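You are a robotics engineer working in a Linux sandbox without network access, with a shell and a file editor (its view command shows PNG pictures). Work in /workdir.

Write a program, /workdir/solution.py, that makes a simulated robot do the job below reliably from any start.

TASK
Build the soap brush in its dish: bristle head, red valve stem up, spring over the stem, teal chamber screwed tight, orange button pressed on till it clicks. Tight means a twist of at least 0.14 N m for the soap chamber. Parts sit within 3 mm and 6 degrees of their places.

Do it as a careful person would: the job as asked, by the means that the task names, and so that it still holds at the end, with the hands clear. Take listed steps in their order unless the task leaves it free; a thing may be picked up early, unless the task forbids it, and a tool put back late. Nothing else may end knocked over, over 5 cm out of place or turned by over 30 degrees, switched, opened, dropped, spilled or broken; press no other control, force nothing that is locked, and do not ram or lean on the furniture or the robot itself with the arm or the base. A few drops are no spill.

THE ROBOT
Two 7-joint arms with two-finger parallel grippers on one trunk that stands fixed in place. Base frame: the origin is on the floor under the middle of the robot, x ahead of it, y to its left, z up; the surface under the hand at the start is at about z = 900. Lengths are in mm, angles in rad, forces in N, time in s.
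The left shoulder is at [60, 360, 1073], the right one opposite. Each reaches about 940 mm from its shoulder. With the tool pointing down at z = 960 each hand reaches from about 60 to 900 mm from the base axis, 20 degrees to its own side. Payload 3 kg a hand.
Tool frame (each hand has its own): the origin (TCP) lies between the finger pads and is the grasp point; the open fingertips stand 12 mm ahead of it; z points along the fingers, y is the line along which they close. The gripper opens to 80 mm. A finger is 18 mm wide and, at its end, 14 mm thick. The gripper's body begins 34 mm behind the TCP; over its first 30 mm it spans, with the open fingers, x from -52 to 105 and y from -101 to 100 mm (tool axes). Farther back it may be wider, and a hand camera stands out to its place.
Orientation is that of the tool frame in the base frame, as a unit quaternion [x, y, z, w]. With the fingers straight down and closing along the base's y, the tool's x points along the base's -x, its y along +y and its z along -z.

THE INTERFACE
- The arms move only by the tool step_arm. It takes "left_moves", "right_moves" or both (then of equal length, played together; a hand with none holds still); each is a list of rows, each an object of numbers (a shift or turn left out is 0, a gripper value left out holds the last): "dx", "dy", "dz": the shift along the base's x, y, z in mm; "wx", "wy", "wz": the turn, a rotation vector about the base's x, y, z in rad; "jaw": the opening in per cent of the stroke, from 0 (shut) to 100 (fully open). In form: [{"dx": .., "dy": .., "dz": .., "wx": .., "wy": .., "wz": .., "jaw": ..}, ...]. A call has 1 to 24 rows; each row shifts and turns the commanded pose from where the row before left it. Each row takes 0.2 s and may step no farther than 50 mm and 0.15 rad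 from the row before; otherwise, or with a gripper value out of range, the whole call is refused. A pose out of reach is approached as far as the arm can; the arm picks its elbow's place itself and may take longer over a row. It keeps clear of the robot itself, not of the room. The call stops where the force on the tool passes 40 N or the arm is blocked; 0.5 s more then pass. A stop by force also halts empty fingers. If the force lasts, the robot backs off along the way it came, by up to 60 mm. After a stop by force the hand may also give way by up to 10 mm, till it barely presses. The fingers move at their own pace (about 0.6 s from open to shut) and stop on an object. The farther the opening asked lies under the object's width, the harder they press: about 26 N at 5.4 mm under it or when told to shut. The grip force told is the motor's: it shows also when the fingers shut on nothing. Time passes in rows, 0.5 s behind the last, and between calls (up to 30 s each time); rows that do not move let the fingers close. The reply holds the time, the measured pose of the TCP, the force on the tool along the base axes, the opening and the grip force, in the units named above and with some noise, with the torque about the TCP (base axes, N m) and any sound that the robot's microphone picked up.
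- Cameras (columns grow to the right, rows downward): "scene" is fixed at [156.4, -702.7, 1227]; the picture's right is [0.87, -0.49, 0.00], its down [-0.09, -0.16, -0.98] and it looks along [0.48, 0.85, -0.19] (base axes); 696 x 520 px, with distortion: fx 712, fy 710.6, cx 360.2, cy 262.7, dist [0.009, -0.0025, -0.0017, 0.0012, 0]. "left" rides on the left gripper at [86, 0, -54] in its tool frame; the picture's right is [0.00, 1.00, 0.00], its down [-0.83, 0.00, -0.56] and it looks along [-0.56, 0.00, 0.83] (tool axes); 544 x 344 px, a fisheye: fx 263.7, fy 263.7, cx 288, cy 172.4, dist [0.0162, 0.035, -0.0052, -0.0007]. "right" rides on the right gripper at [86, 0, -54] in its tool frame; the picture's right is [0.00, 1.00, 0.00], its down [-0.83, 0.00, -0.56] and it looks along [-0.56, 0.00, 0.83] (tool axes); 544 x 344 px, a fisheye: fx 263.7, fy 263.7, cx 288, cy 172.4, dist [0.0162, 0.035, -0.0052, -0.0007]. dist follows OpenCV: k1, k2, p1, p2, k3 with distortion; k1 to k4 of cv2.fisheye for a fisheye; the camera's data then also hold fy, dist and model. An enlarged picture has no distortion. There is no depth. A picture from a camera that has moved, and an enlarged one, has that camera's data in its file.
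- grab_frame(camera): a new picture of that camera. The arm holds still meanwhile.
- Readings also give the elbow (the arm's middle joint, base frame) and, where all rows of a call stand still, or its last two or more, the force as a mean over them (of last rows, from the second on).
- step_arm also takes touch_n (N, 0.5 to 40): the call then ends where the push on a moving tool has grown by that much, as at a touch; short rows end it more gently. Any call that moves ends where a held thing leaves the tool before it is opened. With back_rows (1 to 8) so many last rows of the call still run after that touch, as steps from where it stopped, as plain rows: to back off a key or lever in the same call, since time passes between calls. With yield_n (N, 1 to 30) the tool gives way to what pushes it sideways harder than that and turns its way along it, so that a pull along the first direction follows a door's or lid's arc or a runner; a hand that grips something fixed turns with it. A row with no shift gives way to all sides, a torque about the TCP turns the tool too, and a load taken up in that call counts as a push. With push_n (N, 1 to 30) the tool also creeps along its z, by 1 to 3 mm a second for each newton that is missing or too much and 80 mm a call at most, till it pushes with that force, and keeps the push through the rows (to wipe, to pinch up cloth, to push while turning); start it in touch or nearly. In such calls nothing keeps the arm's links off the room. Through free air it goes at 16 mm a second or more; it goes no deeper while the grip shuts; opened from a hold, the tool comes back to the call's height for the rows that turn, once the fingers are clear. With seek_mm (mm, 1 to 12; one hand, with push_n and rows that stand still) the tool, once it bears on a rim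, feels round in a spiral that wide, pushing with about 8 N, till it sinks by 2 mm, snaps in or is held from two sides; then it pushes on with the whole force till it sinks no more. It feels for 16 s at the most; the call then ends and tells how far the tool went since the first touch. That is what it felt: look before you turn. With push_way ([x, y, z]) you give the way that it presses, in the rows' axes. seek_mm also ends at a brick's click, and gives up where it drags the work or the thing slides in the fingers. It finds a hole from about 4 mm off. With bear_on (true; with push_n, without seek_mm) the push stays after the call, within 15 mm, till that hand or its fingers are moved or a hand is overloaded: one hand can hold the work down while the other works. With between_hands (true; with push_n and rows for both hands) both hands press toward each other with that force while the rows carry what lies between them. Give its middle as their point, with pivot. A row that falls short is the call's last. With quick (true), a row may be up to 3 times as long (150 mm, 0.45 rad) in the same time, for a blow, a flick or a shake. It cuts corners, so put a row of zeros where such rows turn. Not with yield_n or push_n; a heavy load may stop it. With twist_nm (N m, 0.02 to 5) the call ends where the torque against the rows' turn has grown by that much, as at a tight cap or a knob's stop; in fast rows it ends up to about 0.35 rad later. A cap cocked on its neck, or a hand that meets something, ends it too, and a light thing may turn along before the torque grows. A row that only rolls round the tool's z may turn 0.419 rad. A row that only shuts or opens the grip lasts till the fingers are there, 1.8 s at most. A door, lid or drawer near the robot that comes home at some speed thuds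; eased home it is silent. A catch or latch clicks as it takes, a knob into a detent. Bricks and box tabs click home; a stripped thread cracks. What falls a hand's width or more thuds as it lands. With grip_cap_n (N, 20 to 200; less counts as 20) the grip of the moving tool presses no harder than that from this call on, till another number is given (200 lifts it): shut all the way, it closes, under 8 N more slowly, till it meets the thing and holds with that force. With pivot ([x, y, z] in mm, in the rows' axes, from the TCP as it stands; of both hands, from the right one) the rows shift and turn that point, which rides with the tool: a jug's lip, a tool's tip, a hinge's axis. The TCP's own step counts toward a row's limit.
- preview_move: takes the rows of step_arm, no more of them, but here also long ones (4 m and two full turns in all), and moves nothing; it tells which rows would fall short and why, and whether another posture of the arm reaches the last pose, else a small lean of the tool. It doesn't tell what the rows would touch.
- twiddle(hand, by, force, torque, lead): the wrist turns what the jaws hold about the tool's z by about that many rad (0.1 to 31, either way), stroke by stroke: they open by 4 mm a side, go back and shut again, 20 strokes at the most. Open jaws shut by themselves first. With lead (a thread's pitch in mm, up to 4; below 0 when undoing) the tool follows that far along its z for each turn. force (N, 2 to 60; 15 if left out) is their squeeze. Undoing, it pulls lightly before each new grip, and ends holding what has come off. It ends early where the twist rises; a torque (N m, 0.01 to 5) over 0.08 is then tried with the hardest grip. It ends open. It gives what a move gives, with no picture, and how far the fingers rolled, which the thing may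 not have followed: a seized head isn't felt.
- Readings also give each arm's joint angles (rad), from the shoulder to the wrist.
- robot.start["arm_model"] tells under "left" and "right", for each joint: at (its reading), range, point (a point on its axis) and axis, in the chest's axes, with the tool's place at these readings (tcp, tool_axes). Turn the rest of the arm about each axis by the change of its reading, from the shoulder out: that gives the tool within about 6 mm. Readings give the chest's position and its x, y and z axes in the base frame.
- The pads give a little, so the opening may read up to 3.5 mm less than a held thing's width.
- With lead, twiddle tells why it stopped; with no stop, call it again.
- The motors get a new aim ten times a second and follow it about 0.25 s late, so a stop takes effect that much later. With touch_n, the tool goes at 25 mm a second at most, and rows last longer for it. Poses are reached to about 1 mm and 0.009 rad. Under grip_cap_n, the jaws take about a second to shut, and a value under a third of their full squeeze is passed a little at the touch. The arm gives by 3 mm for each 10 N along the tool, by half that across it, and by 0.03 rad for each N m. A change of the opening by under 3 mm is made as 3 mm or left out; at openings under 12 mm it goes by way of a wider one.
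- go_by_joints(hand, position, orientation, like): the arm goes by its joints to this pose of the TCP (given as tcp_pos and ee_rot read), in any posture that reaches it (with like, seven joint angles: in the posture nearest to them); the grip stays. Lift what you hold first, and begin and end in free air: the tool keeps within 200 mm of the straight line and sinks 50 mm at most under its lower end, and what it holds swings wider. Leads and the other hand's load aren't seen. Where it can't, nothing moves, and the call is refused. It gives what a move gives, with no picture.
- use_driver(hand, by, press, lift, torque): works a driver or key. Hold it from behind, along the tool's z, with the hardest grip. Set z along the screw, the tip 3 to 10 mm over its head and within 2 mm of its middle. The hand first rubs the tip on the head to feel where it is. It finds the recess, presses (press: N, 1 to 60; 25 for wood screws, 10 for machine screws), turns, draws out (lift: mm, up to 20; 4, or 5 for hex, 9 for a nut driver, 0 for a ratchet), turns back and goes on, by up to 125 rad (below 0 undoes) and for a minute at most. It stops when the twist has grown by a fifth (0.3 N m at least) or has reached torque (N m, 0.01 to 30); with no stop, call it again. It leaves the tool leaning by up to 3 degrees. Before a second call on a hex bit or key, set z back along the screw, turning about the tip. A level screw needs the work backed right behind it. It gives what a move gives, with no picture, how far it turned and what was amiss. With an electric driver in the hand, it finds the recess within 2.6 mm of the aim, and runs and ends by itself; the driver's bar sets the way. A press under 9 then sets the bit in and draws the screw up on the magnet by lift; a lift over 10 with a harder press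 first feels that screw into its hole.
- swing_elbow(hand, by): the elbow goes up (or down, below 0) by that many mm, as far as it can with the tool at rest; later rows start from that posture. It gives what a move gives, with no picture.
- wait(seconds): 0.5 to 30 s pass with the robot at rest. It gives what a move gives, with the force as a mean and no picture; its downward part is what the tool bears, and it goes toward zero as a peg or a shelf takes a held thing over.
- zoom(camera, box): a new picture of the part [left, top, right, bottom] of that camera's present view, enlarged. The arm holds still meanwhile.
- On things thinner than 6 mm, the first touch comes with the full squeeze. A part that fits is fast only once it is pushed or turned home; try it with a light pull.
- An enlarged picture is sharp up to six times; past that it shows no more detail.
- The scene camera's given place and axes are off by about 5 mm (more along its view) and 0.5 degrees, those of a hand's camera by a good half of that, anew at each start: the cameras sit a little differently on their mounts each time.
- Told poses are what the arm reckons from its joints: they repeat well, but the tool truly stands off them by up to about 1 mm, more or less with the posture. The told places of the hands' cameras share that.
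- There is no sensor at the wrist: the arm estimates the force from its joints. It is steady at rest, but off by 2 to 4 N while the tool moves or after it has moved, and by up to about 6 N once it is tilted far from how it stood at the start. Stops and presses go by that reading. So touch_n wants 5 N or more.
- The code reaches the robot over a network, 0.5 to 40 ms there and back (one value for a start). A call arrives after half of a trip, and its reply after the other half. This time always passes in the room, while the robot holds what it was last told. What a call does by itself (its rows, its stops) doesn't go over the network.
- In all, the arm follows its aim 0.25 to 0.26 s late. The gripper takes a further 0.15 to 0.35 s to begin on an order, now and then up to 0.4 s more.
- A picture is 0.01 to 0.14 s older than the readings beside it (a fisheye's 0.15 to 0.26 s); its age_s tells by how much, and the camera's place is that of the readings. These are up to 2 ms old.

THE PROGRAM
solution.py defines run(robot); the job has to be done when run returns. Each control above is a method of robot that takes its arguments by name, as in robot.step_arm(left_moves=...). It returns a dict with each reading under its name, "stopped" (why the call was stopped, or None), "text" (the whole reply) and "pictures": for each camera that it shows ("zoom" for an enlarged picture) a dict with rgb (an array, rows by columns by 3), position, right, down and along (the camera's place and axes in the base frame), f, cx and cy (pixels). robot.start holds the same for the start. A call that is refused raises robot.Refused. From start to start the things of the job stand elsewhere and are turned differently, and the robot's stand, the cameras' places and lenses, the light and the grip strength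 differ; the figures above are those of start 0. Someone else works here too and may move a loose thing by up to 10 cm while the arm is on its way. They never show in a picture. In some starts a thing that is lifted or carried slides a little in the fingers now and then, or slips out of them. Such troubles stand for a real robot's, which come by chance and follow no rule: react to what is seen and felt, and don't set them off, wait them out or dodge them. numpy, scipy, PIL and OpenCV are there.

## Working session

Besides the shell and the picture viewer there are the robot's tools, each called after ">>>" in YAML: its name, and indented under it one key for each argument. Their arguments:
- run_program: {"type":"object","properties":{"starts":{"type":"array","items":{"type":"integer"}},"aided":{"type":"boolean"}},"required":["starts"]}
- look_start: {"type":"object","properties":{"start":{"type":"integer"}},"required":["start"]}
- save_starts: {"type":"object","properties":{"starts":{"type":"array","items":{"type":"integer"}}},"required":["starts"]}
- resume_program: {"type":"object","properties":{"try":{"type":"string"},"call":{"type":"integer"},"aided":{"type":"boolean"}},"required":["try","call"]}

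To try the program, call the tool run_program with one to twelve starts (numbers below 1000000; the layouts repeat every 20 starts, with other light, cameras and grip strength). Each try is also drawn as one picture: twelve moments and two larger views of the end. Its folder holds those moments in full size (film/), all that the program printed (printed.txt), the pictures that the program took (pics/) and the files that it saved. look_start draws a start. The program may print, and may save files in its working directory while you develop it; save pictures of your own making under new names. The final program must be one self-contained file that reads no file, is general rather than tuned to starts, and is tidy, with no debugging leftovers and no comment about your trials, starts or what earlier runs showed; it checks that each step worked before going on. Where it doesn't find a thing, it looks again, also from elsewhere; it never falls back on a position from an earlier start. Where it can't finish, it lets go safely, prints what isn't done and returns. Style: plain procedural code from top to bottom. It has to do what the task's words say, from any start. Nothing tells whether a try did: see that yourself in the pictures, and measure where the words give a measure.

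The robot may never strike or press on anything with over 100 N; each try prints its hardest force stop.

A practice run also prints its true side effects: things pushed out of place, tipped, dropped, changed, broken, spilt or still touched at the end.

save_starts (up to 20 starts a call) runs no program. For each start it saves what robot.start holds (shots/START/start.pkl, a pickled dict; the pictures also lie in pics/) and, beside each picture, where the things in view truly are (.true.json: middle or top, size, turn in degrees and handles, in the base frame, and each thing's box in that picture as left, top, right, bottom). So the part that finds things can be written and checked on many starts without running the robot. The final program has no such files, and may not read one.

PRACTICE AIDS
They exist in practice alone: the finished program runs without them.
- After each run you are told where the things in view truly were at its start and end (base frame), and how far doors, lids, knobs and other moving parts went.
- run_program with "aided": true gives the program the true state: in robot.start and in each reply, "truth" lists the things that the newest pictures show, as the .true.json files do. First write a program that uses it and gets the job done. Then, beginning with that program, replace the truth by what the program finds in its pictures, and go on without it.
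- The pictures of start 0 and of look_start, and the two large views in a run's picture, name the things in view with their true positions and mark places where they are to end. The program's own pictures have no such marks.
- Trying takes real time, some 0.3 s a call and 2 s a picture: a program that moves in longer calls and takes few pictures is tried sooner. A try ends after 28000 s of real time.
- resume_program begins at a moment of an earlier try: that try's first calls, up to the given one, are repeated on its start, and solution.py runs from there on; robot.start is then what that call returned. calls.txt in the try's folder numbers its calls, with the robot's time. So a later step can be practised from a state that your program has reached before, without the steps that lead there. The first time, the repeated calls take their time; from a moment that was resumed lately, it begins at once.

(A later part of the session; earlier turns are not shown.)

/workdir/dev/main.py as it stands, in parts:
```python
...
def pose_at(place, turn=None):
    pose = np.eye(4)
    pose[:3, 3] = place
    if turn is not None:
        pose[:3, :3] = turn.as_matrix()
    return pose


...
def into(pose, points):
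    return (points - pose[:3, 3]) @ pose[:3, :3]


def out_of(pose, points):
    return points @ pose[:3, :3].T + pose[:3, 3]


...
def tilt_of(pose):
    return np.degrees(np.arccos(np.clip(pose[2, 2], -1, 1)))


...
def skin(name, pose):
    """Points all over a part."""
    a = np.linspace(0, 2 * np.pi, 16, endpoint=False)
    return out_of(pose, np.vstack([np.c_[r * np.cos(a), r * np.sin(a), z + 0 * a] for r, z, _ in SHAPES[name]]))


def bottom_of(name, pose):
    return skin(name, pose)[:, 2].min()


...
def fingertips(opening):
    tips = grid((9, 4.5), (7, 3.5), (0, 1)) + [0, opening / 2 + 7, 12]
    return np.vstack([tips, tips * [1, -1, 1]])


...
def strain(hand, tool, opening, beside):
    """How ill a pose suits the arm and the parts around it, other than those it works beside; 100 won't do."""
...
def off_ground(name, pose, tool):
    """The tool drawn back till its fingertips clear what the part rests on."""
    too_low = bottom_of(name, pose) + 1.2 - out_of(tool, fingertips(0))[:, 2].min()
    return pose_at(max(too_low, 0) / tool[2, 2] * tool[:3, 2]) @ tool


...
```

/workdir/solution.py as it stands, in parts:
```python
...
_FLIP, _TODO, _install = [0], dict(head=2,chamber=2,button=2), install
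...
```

```bash
cd /workdir && sed -n 420,800p dev/main.py
```

```text
    if quality > 0.65 and np.linalg.norm((pose - guess)[:3, 3]) < 1.3:
        return pose, quality
    fits, usual = [(pose, quality)], len(seen_outline(pic, name, guess, 1.0)[0]) + 1
    for swing in np.radians(np.arange(-28, 29, 4)):
        pose = nudged(guess, np.r_[-4 * UP, swing * y], into(guess, pic['tool'][:3, 3])[2])
        pose, _ = slide(pic, name, spins(name, pose), grid((9, 0.7), (0.7, 0.7), (12, 0.7)) @ [x, y, z], 3.0)
        pose, quality = refine(pic, name, pose, [x, y, z], [0.01 * x, 0.03 * y])
        shown = min(len(seen_outline(pic, name, pose, 1.0)[0]) / usual, 1)
        fits.append((pose, quality * np.sqrt(shown) - 0.08 - 0.2 * abs(swing)))
    return best_of(fits)


def rests(name, toppled):
    """The poses in which a part can rest on the counter, with its middle over the origin."""
    turns = [(0, 0)]
    if toppled and name != 'dish':
        turns += [(90, heading) for heading in range(0, 180 if name == 'spring' else 360, 12)]
    if toppled and name in ('head', 'chamber', 'button'):
        turns += [(180, 0)]
    turns = [Rot.from_euler('yz', turn, degrees=True) for turn in turns]
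    return [grounded(name, pose_at(0, turn) @ pose_at(-HEIGHT[name] / 2 * UP)) for turn in turns]


def spot(pic, name, toppled):
    """The likeliest pose of a part that rests on the counter, anywhere in the picture, and its quality."""
    step, colour = max(1.5, RADIUS[name] / 12), tint(pic, name)
    spots = grid((520, step), (520, step), (0, 1)) + pic['camera'][:3, 3] * [1, 1, 0]
    for corner in grid((RADIUS[name], RADIUS[name]), (RADIUS[name], RADIUS[name]), (0, 1))[::2]:
        spots = spots[in_view(pic, spots + 0.7 * corner + (TABLE + 10) * UP)]
    for other, pose in places.items():
        if other not in built and other != load.get('name'):
            spots = spots[np.hypot(*(spots - out_of(pose, HEIGHT[other] / 2 * UP))[:, :2].T) > RADIUS[other]]
    wrong = [np.hypot(*(spots - place)[:, :2].T) < 15 for other, place in misses if other == name]
    spots = spots[sum(wrong, np.zeros(len(spots))) < 2]
    found = []
    for rest in rests(name, toppled):
        likely = spots[values_at(pic, colour, spots + out_of(rest, TINT_HEIGHT[name] * UP)) > 0.5]
        tiles = np.round(likely[:, :2] / 50) @ [1000, 1]
        for tile in np.unique(tiles):
            chosen = likely[tiles == tile]
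            found.append(slide(pic, name, [pose_at(chosen.mean(0)) @ rest], chosen - chosen.mean(0), 1.4 * step))
    found.sort(key=lambda fit: -fit[1])
    fits = [((None, 0.0), 0.0)]
    for guess, _ in found[:6 if toppled else 3]:
        pose, quality = fit_resting(pic, name, guess, 3)
        if (in_view(pic, skin(name, pose)) & ~behind_hand(pic, skin(name, pose))).mean() > 0.8:
            # Of two poses that fit alike, the one that explains more edges is the likelier.
            fits.append(((pose, quality), quality * np.sqrt(len(seen_outline(pic, name, pose, 1.0)[0]))))
    return best_of(fits)[0]


# ---------------------------------------------------------------- moving

def call(name, **arguments):
    """Calls the robot, and keeps track of the readings, of the button's click and of the part that is carried."""
    reply = getattr(now['robot'], name)(**arguments)
    now.update(reply)
    if 'tight' in done and 'snap' in str(reply.get('heard')):
        done.add('clicked')
    if load:
        places[load['name']] = tool_pose(load['hand']) @ load['held']
        if now[load['hand'] + '_opening'] < 3 or 'left the tool' in str(reply.get('stopped')):
            dropped = load['name']
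            load.clear()
            forget(dropped)
            raise Trouble(f'the {dropped} slipped out of the fingers')
    return reply


def tool_pose(hand):
    return pose_at(now[hand + '_tcp_pos'], Rot.from_quat(now[hand + '_ee_rot']))


def tool_turn(yaw, lean=0.0):
    """Fingers down, the camera looking along yaw, and the fingers leaning that way by lean."""
    return Rot.from_euler('ZY', [yaw, -lean]) * Rot.from_quat([0, 1, 0, 0])


def shoulder(hand):
    return np.array([60.0, 360.0 * SIDE[hand], 1073.0])


def bearing(hand, place):
    x, y, _ = place - shoulder(hand)
    return np.arctan2(y, x)


def middle_yaw(hand, place):
    """The yaw at which the last joint is in the middle of its range."""
    return bearing(hand, place) - SIDE[hand] * np.pi / 4


def yaw_of(hand, tool):
    middle = middle_yaw(hand, tool[:3, 3])
    return middle + wrapped(np.arctan2(-tool[0, 1], tool[1, 1]) - middle)


def stretch(hand, tool):
    """The distance from shoulder to wrist at this pose of the tool; the straight arm spans 719."""
    flange = tool[:3, 3] - 207 * tool[:3, 2] - shoulder(hand)
    along = flange @ tool[:3, 2]
    return np.hypot(along, np.linalg.norm(flange - along * tool[:3, 2]) - 88)


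def play(hand, rows, **options):
    """Plays the rows; returns why they were stopped, or None."""
    try:
        for first in range(0, len(rows), 24):
            stopped = call('step_arm', **{hand + '_moves': rows[first:first + 24]}, **options)['stopped']
            if stopped:
                break
    finally:
        aim[hand] = tool_pose(hand)
    return stopped


def move(hand, goal, step=30.0, touch=None):
    """Moves the tool straight to the goal. With touch, it may end at a touch and tells whether it did."""
    start = aim[hand]
    yaws = yaw_of(hand, start), yaw_of(hand, goal)
    leans = [Rot.from_euler('z', -yaw) * turn_of(pose) for yaw, pose in zip(yaws, (start, goal))]
    lean, shift = (leans[1] * leans[0].inv()).as_rotvec(), goal[:3, 3] - start[:3, 3]
    count = int(max(np.linalg.norm(shift) / step, np.hypot(yaws[1] - yaws[0], np.linalg.norm(lean)) / 0.14)) + 1
    turns = [Rot.from_euler('z', yaws[0] + t * (yaws[1] - yaws[0])) * Rot.from_rotvec(t * lean) * leans[0]
             for t in np.linspace(0, 1, count + 1)]
    rows = [dict(zip(('dx', 'dy', 'dz', 'wx', 'wy', 'wz'), np.r_[shift / count, (b * a.inv()).as_rotvec()].tolist()))
            for a, b in zip(turns, turns[1:])]
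    stopped = play(hand, rows, touch_n=touch) if touch else play(hand, rows + [{}, {}])
    if touch and stopped and 'as was asked' in stopped:
        return True
    short = goal[:3, 3] - aim[hand][:3, 3]
    if stopped or np.linalg.norm(short) > 6:
        raise Trouble(f'the {hand} hand did not get there ({stopped or "out of reach"})')
    aim[hand] = pose_at(-short / 2) @ goal
    return False


def set_jaw(hand, opening):
    if abs(now[hand + '_opening'] - opening) > 3:
        call('step_arm', **{hand + '_moves': [dict(jaw=opening / 0.8)]})


def clear_level(hand, tool):
    """The height at which the tool, so turned, takes itself and its load over the tops of all parts."""
    points = [fingertips(80), underside()]
    if load.get('hand') == hand:
        points.append(skin(load['name'], load['held']))
    top = top_of(built) if built else TABLE
    return max(top, TABLE + HEIGHT['chamber']) + 14 - (np.vstack(points) @ tool[2, :3]).min()


def lift_clear(hand):
    level = clear_level(hand, aim[hand])
    if aim[hand][2, 3] < level - 2:
        move(hand, raised(aim[hand], level))


def travel(hand, goal):
    """Goes to the goal, or as low over it as clears the tops of all parts, with the other hand out of the way."""
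    other = 'left' if hand == 'right' else 'right'
    park = pose_at([380, 440 * SIDE[other], 1220], tool_turn(0))
    if apart(aim[other], park) > 20:
        lift_clear(other)
        move(other, park, step=45)
    level = max(clear_level(hand, aim[hand]), clear_level(hand, goal))
    if aim[hand][2, 3] < level - 2:
        move(hand, raised(aim[hand], level))
    if (turn_of(aim[hand]).inv() * turn_of(goal)).magnitude() > 0.6:
        # A hand that leans far cannot be swung about freely, so it goes upright in between.
        for end in [pose for pose in (aim[hand], goal) if tilt_of(pose) < 135]:
            move(hand, pose_at([*end[:2, 3], level], tool_turn(yaw_of(hand, end))))
    move(hand, raised(goal, max(goal[2, 3], level)))


def snap(hand, points, margin):
    """An enlarged picture of these points and of a margin round them, from the hand's fisheye camera."""
    lens = now['robot'].start['pictures'][hand]
    x, y, z = into(tool_pose(hand) @ MOUNT, np.vstack([points + margin * way for way in [*np.eye(3), *-np.eye(3)]])).T
    off_axis = np.hypot(x, y) + 1e-9
    angle = np.minimum(np.arctan2(off_axis, z), 1.3)
    bent = angle * np.polyval([*lens['dist'][::-1], 1], angle ** 2)
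    pixels = np.c_[x, y] * (lens['f'] * bent / off_axis)[:, None] + [lens['cx'], lens['cy']]
    size = np.array(lens['rgb'].shape[1::-1])
    half = int(np.clip(np.ptp(pixels, axis=0).max() / 2, 55, 125))
    middle = np.clip((pixels.min(0) + pixels.max(0)) / 2, half, size - half).astype(int)
    reply = call('zoom', camera=hand, box=np.r_[middle - half, middle + half].tolist())
    return read_picture(reply['pictures']['zoom'], hand)


# ---------------------------------------------------------------- finding

def handiest(place, height):
    """The hand at work, unless the other one reaches over that place much better."""
    over = raised(pose_at(place, tool_turn(0)), height)
    return load.get('hand') or min(SIDE, key=lambda h: max(stretch(h, over), 660) + 20 * (aim[h][2, 3] > 1200))


def lookout(hand, place, swing, height, back=0.0):
    """A pose in reach from which the hand's camera looks at the place; swing turns it off the arm's direction."""
    yaw = bearing(hand, place) + SIDE[hand] * swing
    tool = raised(pose_at(place - back * np.array([np.cos(yaw), np.sin(yaw), 0]), tool_turn(yaw)), height)
    while stretch(hand, tool) > 700:
        toward = (shoulder(hand) - tool[:3, 3]) * [1, 1, 0]
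        tool = pose_at(5 * toward / np.linalg.norm(toward)) @ tool
    return tool


def note_place(name, pose, pic):
    """Keeps a part's new pose; if the dish has been moved, whatever is built in it has gone along."""
    if name == 'dish' and built and apart(pose, places['head']) > 9:
        shift = (pose - places['head'])[:3, 3] * [1, 1, 0]
        places.update({other: pose_at(shift) @ places[other] for other in built})
    places[name], views[name] = pose, pic
    missing.pop(name, None)


def forget(name):
    missing[name] = out_of(places.pop(name), HEIGHT[name] / 2 * UP) * [1, 1, 0] + TABLE * UP


def miss(name):
    """Forgets a loose part's place and notes it, so that a thing which only looks like the part is passed over."""
    if name not in built:
        forget(name)
        misses.append((name, missing[name]))


def search():
    """Searches the counter patch by patch, from several sides, till it has seen all the missing parts."""
    around, best = np.mean(list(missing.values()), axis=0), {}
    hand = handiest(around, TABLE + 100)
    if not load:
        set_jaw(hand, 80)
    for sweep, (swing, reach) in enumerate(((0, 150), (-1.5, 290), (1.1, 290), (-0.3, 430), (-2.7, 430))):
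        if places and any(name not in views for name in missing):
            around = raised(np.mean(list(places.values()), axis=0), TABLE)[:3, 3]
        travel(hand, lookout(hand, around, swing, TABLE + 240, back=110 * max(np.cos(swing), 0)))
        for shift in sorted(grid((420, 140), (420, 140), (0, 1)), key=np.linalg.norm):
            x, y, z = into(tool_pose(hand) @ MOUNT, around + shift)
            if np.linalg.norm(shift) > reach or abs(x) > 0.9 * z or not -0.75 * z < y < 0.45 * z:
                continue
            pic = snap(hand, np.array([around + shift]), 130)
            for name in list(missing):
                pose, quality = spot(pic, name, toppled=name in views or sweep > 2)
                if quality > best.get(name, (None, 0.6))[1]:
                    low = bottom_of(name, pose) < TABLE + 3 + pic['slack']
                    best[name] = grounded(name, pose) if low else pose, quality, pic
                if quality > SURE:
                    note_place(name, best[name][0], pic)
            if not missing:
                return
        if sweep and all(name in best for name in missing):
            for name in list(missing):
                note_place(name, best[name][0], best[name][2])
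            return
    misses.clear()
    raise Trouble('cannot see the ' + ', '.join(name for name in missing if name not in best))


def look_at(hand, name, rise=0.0):
    """Measures a resting part from where the hand is."""
    pic = snap(hand, skin(name, places[name]), 24 if name not in built else 12)
    pose, quality = fit_resting(pic, name, places[name], 15, rise)
    if quality < FAIR:
        miss(name)
        barred.append((name, yaw_of(hand, aim[hand])))
        raise Trouble(f'the {name} is not where it was seen')
    note_place(name, pose, pic)


def calibrate(hand):
    """Finds the camera's true place on the hand: seen from all sides, the dish has to stay where it is."""
    if hand in offsets:
        return
    rows, seen = [], []
    for swing in (0.7, -0.7, -2.0):
        travel(hand, lookout(hand, places['dish'][:3, 3], swing, max(TABLE + 100, top_of(['dish'] + built) + 30)))
        look_at(hand, 'dish')
        rows.append(np.c_[np.eye(3)[:, :2], -views['dish']['tool'][:3, :3]])
        seen.append(places['dish'][:3, 3] - TABLE * UP)
        places['dish'] = raised(places['dish'], TABLE)
    rows, seen = np.vstack(rows), np.concatenate(seen)
    answer = np.linalg.lstsq(rows, seen, rcond=None)[0]
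    if abs(rows @ answer - seen).max() > 1.0:
        raise Trouble('the dish moved while it was being measured')
    offsets[hand] = answer[2:]
    places['dish'] = pose_at([*answer[:2], TABLE])


def go_over_brush():
    """Brings a hand over the dish, to look at the brush or to work on it; gives that hand."""
    place = places['dish'][:3, 3]
    hand = handiest(place, TABLE + 110)
    calibrate(hand)
    goal = lookout(hand, place, 0, max(TABLE + 100, top_of(['dish'] + built) + 28))
    if np.linalg.norm((goal - aim[hand])[:3, 3]) > 15 or tilt_of(aim[hand]) < 170:
        travel(hand, goal)
    return hand


def seat_of(name):
    return pose_at([*places[BASE[name]][:2, 3], TABLE + SEAT[name]])


def examine(hand, name):
    """Looks whether the part is seated in the brush, and if not, whether it sits askew there or is gone."""
    seat = seat_of(name)
    pic = snap(hand, skin(name, seat), 14)
    pose, quality = fit_askew(pic, name, places[name] if name in built else seat)
    if quality > FAIR:
        note_place(name, pose, pic)
        play_room = 7 if name == 'head' else 3
        if tilt_of(pose) < 5 and apart(pose, seat) < play_room and pose[2, 3] < seat[2, 3] + 3:
            if name not in built:
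                built.append(name)
            return True
    while name in built[:-1]:
        forget(built.pop())
    if name in built:
        built.pop()
    if quality <= FAIR and name in places:
        forget(name)
    return False


def review():
    """Goes over what has been built, and looks whether a part that is missing has fallen into its place."""
    hand = go_over_brush()
    look_at(hand, 'dish')
    for name in BASE:
        hidden = name in ('valve', 'spring') and 'chamber' in built
        if not hidden and not (name in built + list(missing) and examine(hand, name)):
            break


# ---------------------------------------------------------------- handling

def clutter(name, tool):
    """How much of the counter under the lowest parts of the hand looks bright, as things lying there do."""
    pic, share = views[name], 0.0
    if 'bright' not in pic:
        green = cv2.medianBlur(pic['rgb'][..., 1], 9)
        pic['bright'] = cv2.dilate((green > 1.3 * np.percentile(green, 30) + 30).astype(np.uint8), None)
    for points in (fingertips(OPENING[name] + 6), underside()):
        points = out_of(tool, points)
        points = points[points[:, 2] < TABLE + 22] * [1, 1, 0]
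        if len(points):
            share += np.mean([values_at(pic, pic['bright'], points + (TABLE + z) * UP) for z in (4, 18)])
    return share


def strain(hand, tool, opening, beside):
    """How ill a pose suits the arm and the parts around it, other than those it works beside; 100 won't do."""
    others = [skin(other, pose) for other, pose in places.items() if other not in beside and apart(pose, tool) < 330]
    gap = hand_gap(tool, opening, np.vstack(others)) if others else np.inf
    low = out_of(tool, underside())[:, 2].min() - TABLE
    far = max(stretch(hand, tool), stretch(hand, pose_at(50 * UP) @ tool))
    yaw = yaw_of(hand, tool)
    cost = 100 * (far > 708 or gap < 2 or low < 6 or abs(yaw - middle_yaw(hand, tool[:3, 3])) > 2.7)
    cost += max(far - 670, 0) / 8 + max(14 - gap, 0) + 0.6 * max(26 - low, 0)
    cost += sum(5 * np.cos(yaw - bad) ** 2 for other, bad in barred if other == beside[0])
    if tilt_of(tool) > 135:
        return cost + abs(yaw - bearing(hand, tool[:3, 3]))
    # A hand that leans far is best held with its wrist to one side and toward the robot, and well off the counter.
    pointing = abs(wrapped(np.arctan2(tool[1, 2], tool[0, 2]) - bearing(hand, tool[:3, 3])))
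    return cost + 8 * abs(pointing - 1.1) + 100 * (pointing < 0.5 or tilt_of(tool) < 95)


def yaws_for(hand, place):
    return middle_yaw(hand, place) + np.radians(np.arange(-150, 151, 15))


def lean_for(held):
    """The tool's lean at which the held part is upright."""
    return np.arctan2(-held[0, 2], -held[2, 2])


def seated_tool(name, held, yaw):
    tool = pose_at(0, tool_turn(yaw, lean_for(held)))
    return pose_at((seat_of(name) - tool @ held)[:3, 3]) @ tool
```

```bash
cd /workdir && sed -n 800,1200p dev/main.py
```

```text
def plan_release(hand, name, held):
    """The yaw that suits best for putting the held part in, and its cost."""
    beside = [BASE[name], name, 'dish'] + built
    costs = {yaw: strain(hand, seated_tool(name, held, yaw), OPENING[name], beside)
             for yaw in yaws_for(hand, places['dish'][:3, 3])}
    return min(costs.items(), key=lambda plan: plan[1])


def off_ground(name, pose, tool):
    """The tool drawn back till its fingertips clear what the part rests on."""
    too_low = bottom_of(name, pose) + 1.2 - out_of(tool, fingertips(0))[:, 2].min()
    return pose_at(max(too_low, 0) / tool[2, 2] * tool[:3, 2]) @ tool


def grasp_tool(name, pose, yaw, lean):
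    """The tool's pose for taking a part; a tilted part is taken across its axis."""
    if np.hypot(*pose[:2, 2]) > 0.15:
        yaw += wrapped(2 * (np.arctan2(pose[1, 2], pose[0, 2]) - yaw)) / 2
    height = min(GRIP_HEIGHT[name], HEIGHT[name] - 10) if lying(pose) else GRIP_HEIGHT[name]
    return off_ground(name, pose, pose_at(out_of(pose, height * UP), tool_turn(yaw, lean)))


def plan_fetch(name, opening):
    """The hand and tool pose that suit best for gripping a part by any free sides, leaning so as to right it later."""
    pose, plans = places[name], []
    for lean in np.radians([0, 17, -17, 30, -30, -45]):
        for hand in SIDE:
            for yaw in yaws_for(hand, pose[:3, 3]):
                tool = off_ground(name, pose, pose_at(out_of(pose, HEIGHT[name] / 2 * UP), tool_turn(yaw, lean)))
                held = np.linalg.inv(tool) @ pose
                cost = 40 * abs(lean_for(held)) + 40 * abs(held[1, 2]) + 3 * (hand not in offsets)
                effort = strain(hand, tool, opening, [name])
                if effort < 100:
                    plans.append((cost + effort + 15 * clutter(name, tool), hand, tool))
    if not plans:
        miss(name)
        raise Trouble(f'no hand can get at the {name}')
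    return min(plans, key=lambda plan: plan[0])[1:]


def plan_lay_down(hand, name, opening):
    """Where to let go of the held part: as upright as can be, low over the counter, and easy to take again."""
    plans = []
    for free in vacated or [places[name]]:
        for lean in np.radians([35, 17, 0, -17, -30, -45, -55, -65, -75]):
            for yaw in yaws_for(hand, free[:3, 3]):
                tool = pose_at(free[:3, 3], tool_turn(yaw, lean))
                tool = pose_at((TABLE - bottom_of(name, tool @ load['held'])) * UP) @ tool
                fall = max(TABLE + 9 - out_of(tool, underside())[:, 2].min(), 0)
                tool = pose_at(fall * UP) @ tool
                pose = grounded(name, tool @ load['held'])
                again = grasp_tool(name, pose, np.arctan2(-pose[1, 2], -pose[0, 2]), 0.25 * lying(pose))
                cost = strain(hand, tool, opening, [name]) + 0.6 * tilt_of(pose) + 0.02 * fall ** 2
                plans.append((cost + min(strain(other, again, OPENING[name], [name]) for other in SIDE), tool))
    return min(plans, key=lambda plan: plan[0])[1]


def fetch(name):
    """Moves a part that cannot be put in as it lies: into the open, and turned as far toward upright as can be."""
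    opening = min(np.hypot(HEIGHT[name], 2 * RADIUS[name]) + 10, 80)
    for looked in (False, True):
        hand, tool = plan_fetch(name, opening)
        calibrate(hand)
        travel(hand, tool)
        set_jaw(hand, opening)
        if not looked:
            look_at(hand, name)
    take(hand, name, tool, excess=opening)
    load.update(hand=hand, name=name, held=np.linalg.inv(tool_pose(hand)) @ places[name])
    load['rest'] = plan_lay_down(hand, name, opening)
    raise Trouble(f'the {name} has to be laid down anew')


def plan_grasp(name):
    """The hand, yaw and lean that suit best both for taking the part and for putting it in."""
    poses = [places[name]]
    if name == 'spring' and lying(places[name]):
        poses.append(places[name] @ pose_at(HEIGHT[name] * UP, Rot.from_euler('y', np.pi)))
    beside = [name] + (['dish'] + built) * int(apart(places[name], places['dish']) < 20)
    plans, releases = [], {}
    for hand in SIDE:
        for lean in np.radians([0, 6, -6, 12, -12, 17, -17, 22, -22, 30, -30]):
            for pose in poses:
                for yaw in yaws_for(hand, pose[:3, 3])[::5 if lying(pose) else 1]:
                    tool = grasp_tool(name, pose, yaw, lean)
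                    held = np.linalg.inv(tool) @ pose
                    key = hand, round(lean_for(held), 1)
                    if key not in releases:
                        releases[key] = plan_release(hand, name, held)[1] + 25 * abs(lean_for(held))
                    cost = releases[key] + 3 * (hand not in offsets) + 2 * (aim[hand][2, 3] > 1200)
                    if cost < min([plan[0] for plan in plans], default=np.inf):
                        cost += strain(hand, tool, OPENING[name], beside) + 15 * clutter(name, tool)
                        plans.append((cost, hand, yaw, lean, pose))
    cost, hand, yaw, lean, places[name] = min(plans, key=lambda plan: plan[0])
    if cost > 100:
        fetch(name)
    return hand, yaw, lean


def take(hand, name, tool, excess=2.0):
    """Lowers the open hand over a part and shuts it; the part may prove wider than usual by excess."""
    if move(hand, tool, step=5, touch=6) and aim[hand][2, 3] > tool[2, 3] + 2:
        barred.append((name, yaw_of(hand, tool)))
        raise Trouble(f'the hand met something beside the {name}')
    set_jaw(hand, 0)
    if not -4.5 < now[hand + '_opening'] - GRIP_WIDTH[name] < excess:
        if now[hand + '_opening'] < 3:
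            miss(name)
        raise Trouble(f'the fingers did not close on the {name}')


def pick(name):
    """Takes a part, after a look from the side that suits best."""
    hand, yaw, lean = plan_grasp(name)
    for last_look in (False, False, True):
        calibrate(hand)
        travel(hand, grasp_tool(name, places[name], yaw, lean))
        set_jaw(hand, OPENING[name])
        look_at(hand, name)
        tool = grasp_tool(name, places[name], yaw, lean)
        if last_look or clutter(name, tool) < 0.1:
            break
        plan = plan_grasp(name)
        if plan[0] == hand and np.allclose(plan[1:], (yaw, lean), atol=0.1):
            break
        hand, yaw, lean = plan
    move(hand, raised(tool, clear_level(hand, tool)))
    take(hand, name, tool)
    held = np.linalg.inv(tool_pose(hand)) @ places[name]
    height = into(held, np.zeros(3))[2] * UP
    held = pose_at(out_of(held, height) * [1, 0, 1], tool_turn(0, lean_for(held)).inv()) @ pose_at(-height)
    load.update(hand=hand, name=name, held=held, rest=tool)
    if tilt_of(places[name]) < 5 and places[name][2, 3] < TABLE + 2:
        vacated.append(places[name])


def let_go(hand, name):
    """Opens the hand and lifts it. The chamber can cling to a finger, and is then wiped off on its seat."""
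    load.clear()
    down = aim[hand]
    up = raised(down, max(top_of([name] + built), down[2, 3]) + 28)
    set_jaw(hand, min(max(OPENING[name], now[hand + '_opening'] + 9), 80))
    clinging = pose_at(up[:3, 3] - down[:3, 3]) @ places[name]
    for _ in range(4):
        move(hand, up)
        if name != 'chamber':
            return
        pic = snap(hand, skin(name, clinging), 14)
        if not coloured(pic, name, clinging) or fit_askew(pic, name, clinging)[1] < 0.65:
            return
        move(hand, pose_at(-7 * UP) @ down, step=4, touch=20)
    raise Trouble(f'the {name} clings to a finger')


def hover(tool, base):
    """Where the hand waits before it goes down to this pose: so that its camera sees the base past the held part."""
    lift = top_of(['dish'] + built) + 22 - bottom_of(load['name'], tool @ load['held'])
    camera = pose_at(lift * UP) @ tool @ MOUNT
    ahead = np.cross(tool[:3, 1], UP)
    sight = out_of(places[base], HEIGHT[base] * UP) - camera[:3, 3]
    held = skin(load['name'], pose_at(lift * UP) @ tool @ load['held']) - camera[:3, 3]
    past_held = np.arctan2(held @ ahead, -held[:, 2]).min() - 0.1 * np.hypot(*tool[:2, 2])
    steepest = min(np.arctan2(camera[:3, 2] @ ahead, -camera[2, 2]) + 0.15, past_held, 1.4)
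    return pose_at(lift * UP + max(sight @ ahead + sight[2] * np.tan(steepest), 0) * ahead) @ tool


def put(name):
    """Carries the held part to the brush and lowers it into its seat."""
    hand, base = load['hand'], BASE[name]
    trials = [0, 0, 1.4, -1.4, 2.8, -2.8]
    for _ in range(10):
        yaw, cost = plan_release(hand, name, load['held'])
        if cost > 100 or not trials:
            break
        expected = seated_tool(name, load['held'], yaw)
        travel(hand, hover(expected, base))
        pic = snap(hand, np.vstack([skin(name, places[name]), skin(base, places[base])]), 7)
        pose, quality = fit_held(pic, name, places[name])
        if quality > FAIR:
            places[name], load['held'] = pose, np.linalg.inv(pic['tool']) @ pose
        pose, quality = fit_near(pic, base, places[base], 12)
        if quality < FAIR:
            barred.append((base, yaw))
            raise Trouble(f'the {base} is not where it was seen')
        note_place(base, pose, pic)
        seat = seated_tool(name, load['held'], yaw)
        if apart(seat, expected) > 6:
            continue
        # The picture tells least along the camera's direction, so further trials spread along it.
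        seat = pose_at(trials.pop(0) * np.cross(seat[:3, 1], UP)) @ seat
        if apart(seat, aim[hand]) > 6:
            move(hand, raised(seat, aim[hand][2, 3]))
        move(hand, pose_at((top_of(['dish'] + built) + 10 - TABLE - SEAT[name]) * UP) @ seat)
        move(hand, pose_at(-3 * UP) @ seat, step=3, touch=6)
        if places[name][2, 3] < TABLE + SEAT[name] + 2.5:
            return let_go(hand, name)
    barred.append((base, yaw))
    raise Trouble(f'the {name} does not go in')


def install(name):
    pick(name)
    hand = load['hand']
    put(name)
    if not examine(hand, name):
        raise Trouble(f'the {name} does not sit right')


def grip_chamber(hand, yaw):
    tool = grasp_tool('chamber', places['chamber'], yaw, 0)
    if 'button' in built:
        tool = pose_at(9 * UP) @ tool
    travel(hand, tool)
    set_jaw(hand, OPENING['chamber'])
    take(hand, 'chamber', tool)


def bracing(hand, axis, force, count):
    """Rows that keep the tool over the axis while its push grows by that force, which bends the arm outward."""
    way = bearing(hand, axis)
    dx, dy = (axis - aim[hand][:3, 3])[:2] - 0.085 * force * np.array([np.cos(way), np.sin(way)])
    return [dict(dx=dx / count, dy=dy / count)] * count


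def screw():
    """Screws the chamber down, pressing the head into the dish so that it does not turn along."""
    hand = go_over_brush()
    look_at(hand, 'chamber', rise=4)
    axis, home = places['chamber'][:3, 3], TABLE + SEAT['chamber'] - THREAD_TURNS * THREAD_PITCH
    turns, stops = (axis[2] - home) / THREAD_PITCH, 0
    start = middle_yaw(hand, axis) + 2.3
    grip_chamber(hand, start)
    for _ in range(8):
        if turns > 0.3:
            angle = min(4.4, (turns - 0.1) * 2 * np.pi)
            play(hand, bracing(hand, axis, 10, 3) + [dict(wz=-angle / 20)] * 20, push_n=10)
            play(hand, bracing(hand, axis, -10, 5), push_n=1)
            turns -= angle / (2 * np.pi)
        else:
            while stops < 2 and yaw_of(hand, aim[hand]) > start - 3.2:
                play(hand, bracing(hand, axis, 25, 5), push_n=25)
                stopped = play(hand, [dict(wz=-0.05)] * 24, push_n=25, twist_nm=0.22)
                stops = stops + 1 if 'torque grew' in str(stopped) else 0
            play(hand, bracing(hand, axis, 0, 5), push_n=1)
        if stops == 2:
            break
        set_jaw(hand, OPENING['chamber'])
        move(hand, pose_at([*axis[:2], home + turns * THREAD_PITCH + GRIP_HEIGHT['chamber']], tool_turn(start)))
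        set_jaw(hand, 0)
    places['chamber'] = raised(places['chamber'], home + turns * THREAD_PITCH)
    let_go(hand, 'chamber')
    look_at(hand, 'chamber', rise=6)
    if stops < 2 or places['chamber'][2, 3] > home + 1.5:
        raise Trouble('the chamber is not tight')
    done.add('tight')


def press():
    """Presses the button home with the shut fingertips."""
    hand = go_over_brush()
    look_at(hand, 'button', rise=4)
    place = out_of(places['button'], (HEIGHT['button'] + 12) * UP)
    tool = pose_at(place, tool_turn(bearing(hand, place)))
    travel(hand, pose_at(14 * UP) @ tool)
    set_jaw(hand, 0)
    for force in (12, 18, 25):
        move(hand, pose_at(-10 * UP) @ tool, step=1.5, touch=force)
        move(hand, pose_at(14 * UP) @ tool)
        if 'clicked' in done:
            return set_jaw(hand, OPENING['chamber'])
    raise Trouble('the button did not click')


def centre(tolerance):
    """Sets the brush back into the middle of the dish where it has crept away from there."""
    for attempt in range(4):
        hand = go_over_brush()
        look_at(hand, 'dish')
        look_at(hand, 'chamber')
        shift = (places['dish'] - places['chamber'])[:3, 3] * [1, 1, 0]
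        if np.linalg.norm(shift) < tolerance + 0.25 * attempt:
            return
        grip_chamber(hand, bearing(hand, places['dish'][:3, 3]))
        goal = pose_at(shift) @ tool_pose(hand)
        move(hand, pose_at(3 * UP) @ aim[hand])
        move(hand, pose_at(3 * UP) @ goal)
        move(hand, pose_at(-4 * UP) @ goal, step=2, touch=6)
        places.update({name: pose_at(shift) @ places[name] for name in built})
        let_go(hand, 'chamber')
    raise Trouble('the brush is off the middle of its dish')


def free_hands():
    """Sets down what is being carried, and lifts the hands clear."""
    if load:
        hand, name, tool = load['hand'], load['name'], load['rest']
        travel(hand, tool)
        move(hand, pose_at(-1 * UP) @ tool, step=4, touch=6)
        let_go(hand, name)
        forget(name)
    for hand in SIDE:
        aim[hand] = tool_pose(hand)
        if now[hand + '_grip_force'] > 5:
            set_jaw(hand, min(now[hand + '_opening'] + 14, 80))
        lift_clear(hand)


def build():
    """Does all the steps that are still to be done."""
    for name in BASE:
        if missing:
            search()
        if name == 'button' and name not in built:
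            if 'tight' not in done:
                screw()
            centre(1.2)
        if name not in built:
            install(name)
    if 'clicked' not in done:
        press()
    centre(1.5)
    if not examine(go_over_brush(), 'button'):
        raise Trouble('the button does not sit right')


def run(robot):
    now.update(robot.start, robot=robot)
    aim.update({hand: tool_pose(hand) for hand in SIDE})
    missing.update(dict.fromkeys(SHAPES, raised((aim['left'] + aim['right']) / 2, TABLE)[:3, 3]))
    troubles = []
    while len(troubles) < 30 and all(troubles.count(trouble) < 6 for trouble in troubles):
        try:
            if troubles:
                free_hands()
                if 'dish' in places:
                    review()
            build()
            print('The brush is built.')
            break
        except (Trouble, robot.Refused) as trouble:
            troubles.append(str(trouble))
            print(f'Trouble: {trouble}.')
    else:
        undone = [f'{name} not in place' for name in BASE if name not in built]
        undone += ['chamber not tight'] * ('tight' not in done) + ['button not clicked'] * ('clicked' not in done)
        print('Not done: ' + ', '.join(undone or ['brush not checked in the middle of its dish']) + '.')
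    try:
        free_hands()
        for hand in SIDE:
            if aim[hand][2, 3] < TABLE + 200:
                move(hand, lookout(hand, aim[hand][:3, 3], 0, TABLE + 250))
    except (Trouble, robot.Refused) as trouble:
        print(f'Not done: the hands are not clear, as {trouble}.')
```

```bash
cd /workdir && cat dev/mk.sh dev/tumble.sh dev/wrap.py; ls dev runs
```

```text
#!/bin/bash
# mk.sh            -> logged program;  mk.sh "['spring']" SEED -> with deliberate drops
cd /workdir; cat dev/main.py dev/wrap.py > solution.py
[ -n "$1" ] && sed "s/__DROPS__/$1/; s/__SEED__/${2:-0}/" dev/drop.py >> solution.py
python3 -c "import ast;ast.parse(open('solution.py').read())"
#!/bin/bash
# tumble.sh "dict(head=2, button=1)" -> program that first turns these parts that many quarter turns the wrong way
cd /workdir
sed "s/40 \* abs(lean_for(held)) + 40/40 * abs(np.pi * _FLIP[0] - abs(lean_for(held))) + 40/; s/0.6 \* tilt_of(pose) + /0.6 * abs(180 * _FLIP[0] - tilt_of(pose)) + /" dev/main.py > solution.py
cat dev/wrap.py >> solution.py
cat >> solution.py <<EOT
_FLIP, _TODO, _install = [0], $1, install
def install(name):
    if _TODO.get(name, 0) > 0 and tilt_of(places[name]) < 135:
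        _TODO[name] -= 1; _FLIP[0] = 1
        if not vacated: vacated.append(places[name])
        try: fetch(name)
        except Trouble as t: raise Trouble('HARNESS ' + name + str(_TODO[name]) + ' ' + str(t))
        finally: _FLIP[0] = 0
    _TODO[name] = 0
    _install(name)
EOT
grep -c _FLIP solution.py


# ================= development logging =================
import time as _time, pickle as _pickle
np.set_printoptions(precision=1, suppress=True, linewidth=200)
_N = dict(dish='brush dish', head='bristle head', valve='brush valve', spring='valve spring', chamber='soap chamber', button='push button')
_T, _S, _LOG = {}, dict(n=0, last=''), []
def _tr(n):
    t = _T.get(_N[n])
    return f"[{t['centre'][0]:.0f} {t['centre'][1]:.0f} {t['foot_top_z'][0]:.0f}-{t['foot_top_z'][1]:.0f} t{t['tilt']}]" if t else '?'
import builtins as _b
_out = open('log.txt', 'w')
def print(*a):
    _b.print(*a, file=_out, flush=True)
    if not str(a[0]).startswith((' ', '>>', 'CPU', 'END')): _b.print(_S['n'], *a)
_call = call
def call(name, **kw):
    try: _call(name, **kw)
    finally: _S['n'] += 1; _note(name, kw, _S['r'])
    return _S['r']
class _Spy:
    def __init__(s, r): s.r = r; s.start = r.start; s.Refused = r.Refused
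    def __getattr__(s, n):
        def f(**k):
            _S['r'] = getattr(s.r, n)(**k); return _S['r']
        return f
def _note(name, kw, r):
    if name == 'zoom':
        _T.update({t['name']: t for t in r.get('truth', [])})
        return r
    h = 'left' if 'left_moves' in kw or kw.get('hand') == 'left' else 'right'
    rows = kw.get(h + '_moves', [])
    opts = {k: v for k, v in kw.items() if not k.endswith('moves')}
    tp = tool_pose(h)
    print(f"  {_S['n']:3d} t{r['clock']:.0f} {h[0]} n{len(rows)} {opts or ''} {np.array(r[h+'_tcp_pos'])} yaw{np.degrees(yaw_of(h, tp)):.0f} lean{180 - tilt_of(tp):.1f} o{r[h+'_opening']} F{np.array(r[h+'_ft_force'])} Tz{r[h+'_wrist_torque'][2]}",
          ('STOP ' + r['stopped'][:(24 if 'asked' in r['stopped'] else 300)]) if r['stopped'] else '', ('HEARD ' + str(r['heard'])) if r.get('heard') else '')
    return r
def _fitlog(f):
    def g(pic, name, *a, **k):
        if _S.get('in'): return f(pic, name, *a, **k)
        _S['in'] = 1
        t0 = _time.process_time(); before = {n: p.copy() for n, p in places.items()}
        out = f(pic, name, *a, **k); pose, q = out[:2]; _S['in'] = 0
        if pose is not None and (f.__name__ != 'spot' or q > 0.5):
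            mid = out_of(pose, HEIGHT[name] / 2 * UP)
            extra = f"held {(np.linalg.inv(pic['tool']) @ pose)[:3, 3]} guess {(np.linalg.inv(pic['tool']) @ a[0])[:3, 3]}" if f.__name__ == 'fit_held' else ''
            print(f"  {_S['n']:3d}   {f.__name__} {name} q{q:.2f} [{mid[0]:.1f} {mid[1]:.1f} {pose[2, 3]:.1f} t{tilt_of(pose):.1f}] true {_tr(name)} {extra} {_time.process_time() - t0:.1f}s")
        _LOG.append(dict(n=_S['n'], f=f.__name__, name=name, args=a, kw=k, pose=pose, q=q, places=before, built=list(built), camera=pic['camera'], tool=pic['tool'], opening=pic['opening'], holding=pic['holding'], truth=dict(_T)))
        return out
    return g
for _f in ('fit_near', 'fit_resting', 'fit_held', 'spot', 'fit_askew'):
    if _f in globals(): globals()[_f] = _fitlog(globals()[_f])
def _steplog(f):
    def g(*a, **k):
        print('>>', f.__name__, *[x for x in a if isinstance(x, (str, float))])
        out = f(*a, **k)
        if f.__name__ == 'calibrate': print('   offsets', offsets)
        return out
    g.__name__ = f.__name__
    return g
for _f in ('search', 'fetch', 'turn_over', 'pick', 'put', 'screw', 'centre', 'press', 'review', 'free_hands', 'lay_down'):
    if _f in globals(): globals()[_f] = _steplog(globals()[_f])
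_run = run
def run(robot):
    try:
        _run(_Spy(robot))
    finally:
        _pickle.dump(_LOG, open('fits.pkl', 'wb'))
        print('CPU', _time.process_time(), done)
        print('END', ' '.join(n + _tr(n) for n in _N))
dev:
ba.py
ba2.py
ba3.py
ba4.py
base.py
brief.py
bt.py
collect.py
data.py
drop.py
e1.py
e2.py
exp1.py
exp2.py
exp30.py
geo.py
hough.py
hx.py
lib.py
main.py
main_v1.py
main_v2.py
main_v3.py
meas.py
mk.sh
mont.py
neg.py
qs.py
rp.py
see.py
sp.py
sp2.py
t1.py
t2.py
t_edge.py
tumble.sh
wrap.py

runs:
002_start1
003_start1
004_start1
005_start1
006_start1
007_start1
008_start1
009_start1
010_start1
011_start1
012_start1
013_start1
014_start1
015_start0
015_start13
015_start18
015_start2
015_start5
015_start9
016_start1
017_start1
018_start0
018_start2
018_start3
018_start4
018_start5
018_start6
019_start10
019_start11
019_start12
019_start13
019_start7
019_start8
019_start9
020_start1
020_start8
021_start14
021_start15
021_start16
021_start17
021_start18
021_start19
022_start16
023_start16
024_start17
025_start16
025_start17
026_start17
026_start5
027_start14
027_start5
028_start0
029_start14
029_start5
030_start2
030_start5
031_start22
031_start24
031_start27
031_start28
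031_start29
031_start34
031_start37
031_start38
032_start5
```

```bash
cd /workdir && python3 - <<'E'
import re
s=open('dev/main.py').read()
s=s.replace('''def off_ground(name, pose, tool):
    """The tool drawn back till its fingertips clear what the part rests on."""
    too_low = bottom_of(name, pose) + 1.2 - out_of(tool, fingertips(0))[:, 2].min()
    return pose_at(max(too_low, 0) / tool[2, 2] * tool[:3, 2]) @ tool
''','''def drawn_back(name, pose, tool):
    """The tool drawn back till its fingertips clear what the part rests on, and its body clears the part."""
    too_low = bottom_of(name, pose) + 1.2 - out_of(tool, fingertips(0))[:, 2].min()
    too_deep = -30 - into(tool, skin(name, pose))[:, 2].min()
    return pose_at(-max(-too_low / tool[2, 2], too_deep, 0) * tool[:3, 2]) @ tool
''')
s=s.replace('off_ground(','drawn_back(')
s=s.replace('''                cost = strain(hand, tool, opening, [name]) + 0.6 * tilt_of(pose) + 0.02 * fall ** 2
''','''                tilt = tilt_of(pose)
                cost = strain(hand, tool, opening, [name]) + 0.6 * tilt + 35 * (tilt > 35) + 35 * (tilt > 110)
                cost += 0.02 * fall ** 2
''')
s=s.replace('''    if toppled and name in ('head', 'chamber', 'button'):
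        turns += [(180, 0)]
''','''    if toppled and name == 'head':
        turns += [(129, heading) for heading in range(0, 360, 12)]
    if toppled and name in ('head', 'chamber', 'button'):
        turns += [(180, 0)]
''')
open('dev/main.py','w').write(s)
s=open('dev/tumble.sh').read()
s=s.replace('s/0.6 \\* tilt_of(pose) + /0.6 * abs(180 * _FLIP[0] - tilt_of(pose)) + /','s/tilt = tilt_of(pose)$/tilt = abs(180 * _FLIP[0] - tilt_of(pose))/')
open('dev/tumble.sh','w').write(s)
E
dev/tumble.sh "dict(head=2,chamber=2,button=2)"; grep -n _FLIP solution.py; cat dev/brief.py dev/rp.py
```

```text
5
835:                cost = 40 * abs(np.pi * _FLIP[0] - abs(lean_for(held))) + 40 * abs(held[1, 2]) + 3 * (hand not in offsets)
857:                tilt = abs(180 * _FLIP[0] - tilt_of(pose))
1230:_FLIP, _TODO, _install = [0], dict(head=2,chamber=2,button=2), install
1233:        _TODO[name] -= 1; _FLIP[0] = 1
1237:        finally: _FLIP[0] = 0
import sys,re
# brief.py runs/X [from to]: log without plain moves
d=sys.argv[1]; a,b=(int(sys.argv[2]),int(sys.argv[3])) if len(sys.argv)>3 else (0,10**9); full=len(sys.argv)>4
n=0
for l in open(d+'/log.txt'):
    m=re.match(r'\s+(\d+) ',l)
    if m: n=int(m.group(1))
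    if not a<=n<=b: continue
    if re.match(r'\s+\d+ t\d+ ',l) and not full and 'STOP' not in l and 'HEARD' not in l and 'touch_n' not in l: continue
    l=re.sub(r'\s+',' ',l).replace("{'touch_n': 6}",'T6').replace('stopped in row','row').replace('[ ','[')
    print(l[:190])
"""replay helpers: load fits of a run"""
import sys, json, pickle, glob, numpy as np, cv2
sys.path.insert(0,'dev')
import main as M
np.set_printoptions(precision=2,suppress=True,linewidth=200)
NAMES = dict(dish='brush dish', head='bristle head', valve='brush valve', spring='valve spring', chamber='soap chamber', button='push button')
def fits(d): 
    L=pickle.load(open(d+'/fits.pkl','rb'))
    for l in L: l['dir']=d
    return L
def pic_of(l):
    zs=[int(x.split()[0]) for x in open(l['dir']+'/calls.txt') if x.split()[-1]=='zoom']
    f=sorted(glob.glob(l['dir']+'/pics/*_zoom.png'),key=lambda f:int(f.split('/')[-1].split('_')[0]))[zs.index(l['n'])]; raw=json.load(open(f[:-3]+'json')); raw['rgb']=cv2.imread(f)[:,:,::-1].copy()
    M.now.update(left_opening=l['opening'],left_tcp_pos=l['tool'][:3,3],left_ee_rot=M.turn_of(l['tool']).as_quat()); pic=M.read_picture(raw,'left'); pic['camera']=l['camera']; pic['tool']=l['tool']; pic['slack']=0; pic['holding']=l.get('holding')
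    M.places.clear(); M.places.update(l['places']); M.built[:]=l['built']
    return pic
def draw(pic, name, pose, scale=3, crop=True):
    im = cv2.resize(pic['rgb'][:, :, ::-1], None, fx=scale, fy=scale, interpolation=cv2.INTER_CUBIC)
    P, N = M.seen_outline(pic, name, pose, 1.0)
    if not len(P): return im
    px=M.project(pic,P); d,i=pic['tree'].query(np.c_[px,3*M.doubled(N)]); t=pic['weights'][i]*np.exp(-.5*(d/1.2)**2)
    for (u, v), w in zip(px, t):
        cv2.circle(im, (int((u + .5) * scale * 4), int((v + .5) * scale * 4)), 8, (0, 255, 0) if w > .3 else (255, 0, 255), -1, cv2.LINE_AA, 2)
    if crop:
        a=px*scale; c=(a.min(0)+a.max(0))/2; h=(a.max(0)-a.min(0)).max()/2+20*scale
        im=cv2.getRectSubPix(im,(int(2*h),int(2*h)),tuple(map(float,c)))
    return im
def sheet(ims, out='/tmp/a.png', cols=4, size=420, labels=None):
    cols=min(cols,len(ims))
    W = np.zeros((size * ((len(ims) + cols - 1) // cols), size * cols, 3), np.uint8)
    for k, im in enumerate(ims):
        t = cv2.resize(im, (size, size), interpolation=cv2.INTER_AREA if im.shape[0]>size else cv2.INTER_CUBIC)
        if labels: cv2.putText(t, labels[k], (3, 14), cv2.FONT_HERSHEY_SIMPLEX, .45, (0, 255, 255), 1)
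        W[k // cols * size:(k // cols + 1) * size, k % cols * size:(k % cols + 1) * size] = t
    cv2.imwrite(out, W)
if __name__=='__main__':
    ims=[];lab=[]
    for a in sys.argv[1:]:
        if a.startswith('runs'): L=fits(a); continue
        n,_,name=a.partition(':'); crop=not n.endswith('f'); n=int(n.rstrip('f'))
        for l in L:
            if l['n']==n and l['pose'] is not None and (not name or l['name']==name):
                ims.append(draw(pic_of(l),l['name'],l['pose'],crop=crop)); lab.append(f"{l['dir'][5:]} {n} {l['name']} {l['q']:.2f}")
    sheet(ims,labels=lab)
```

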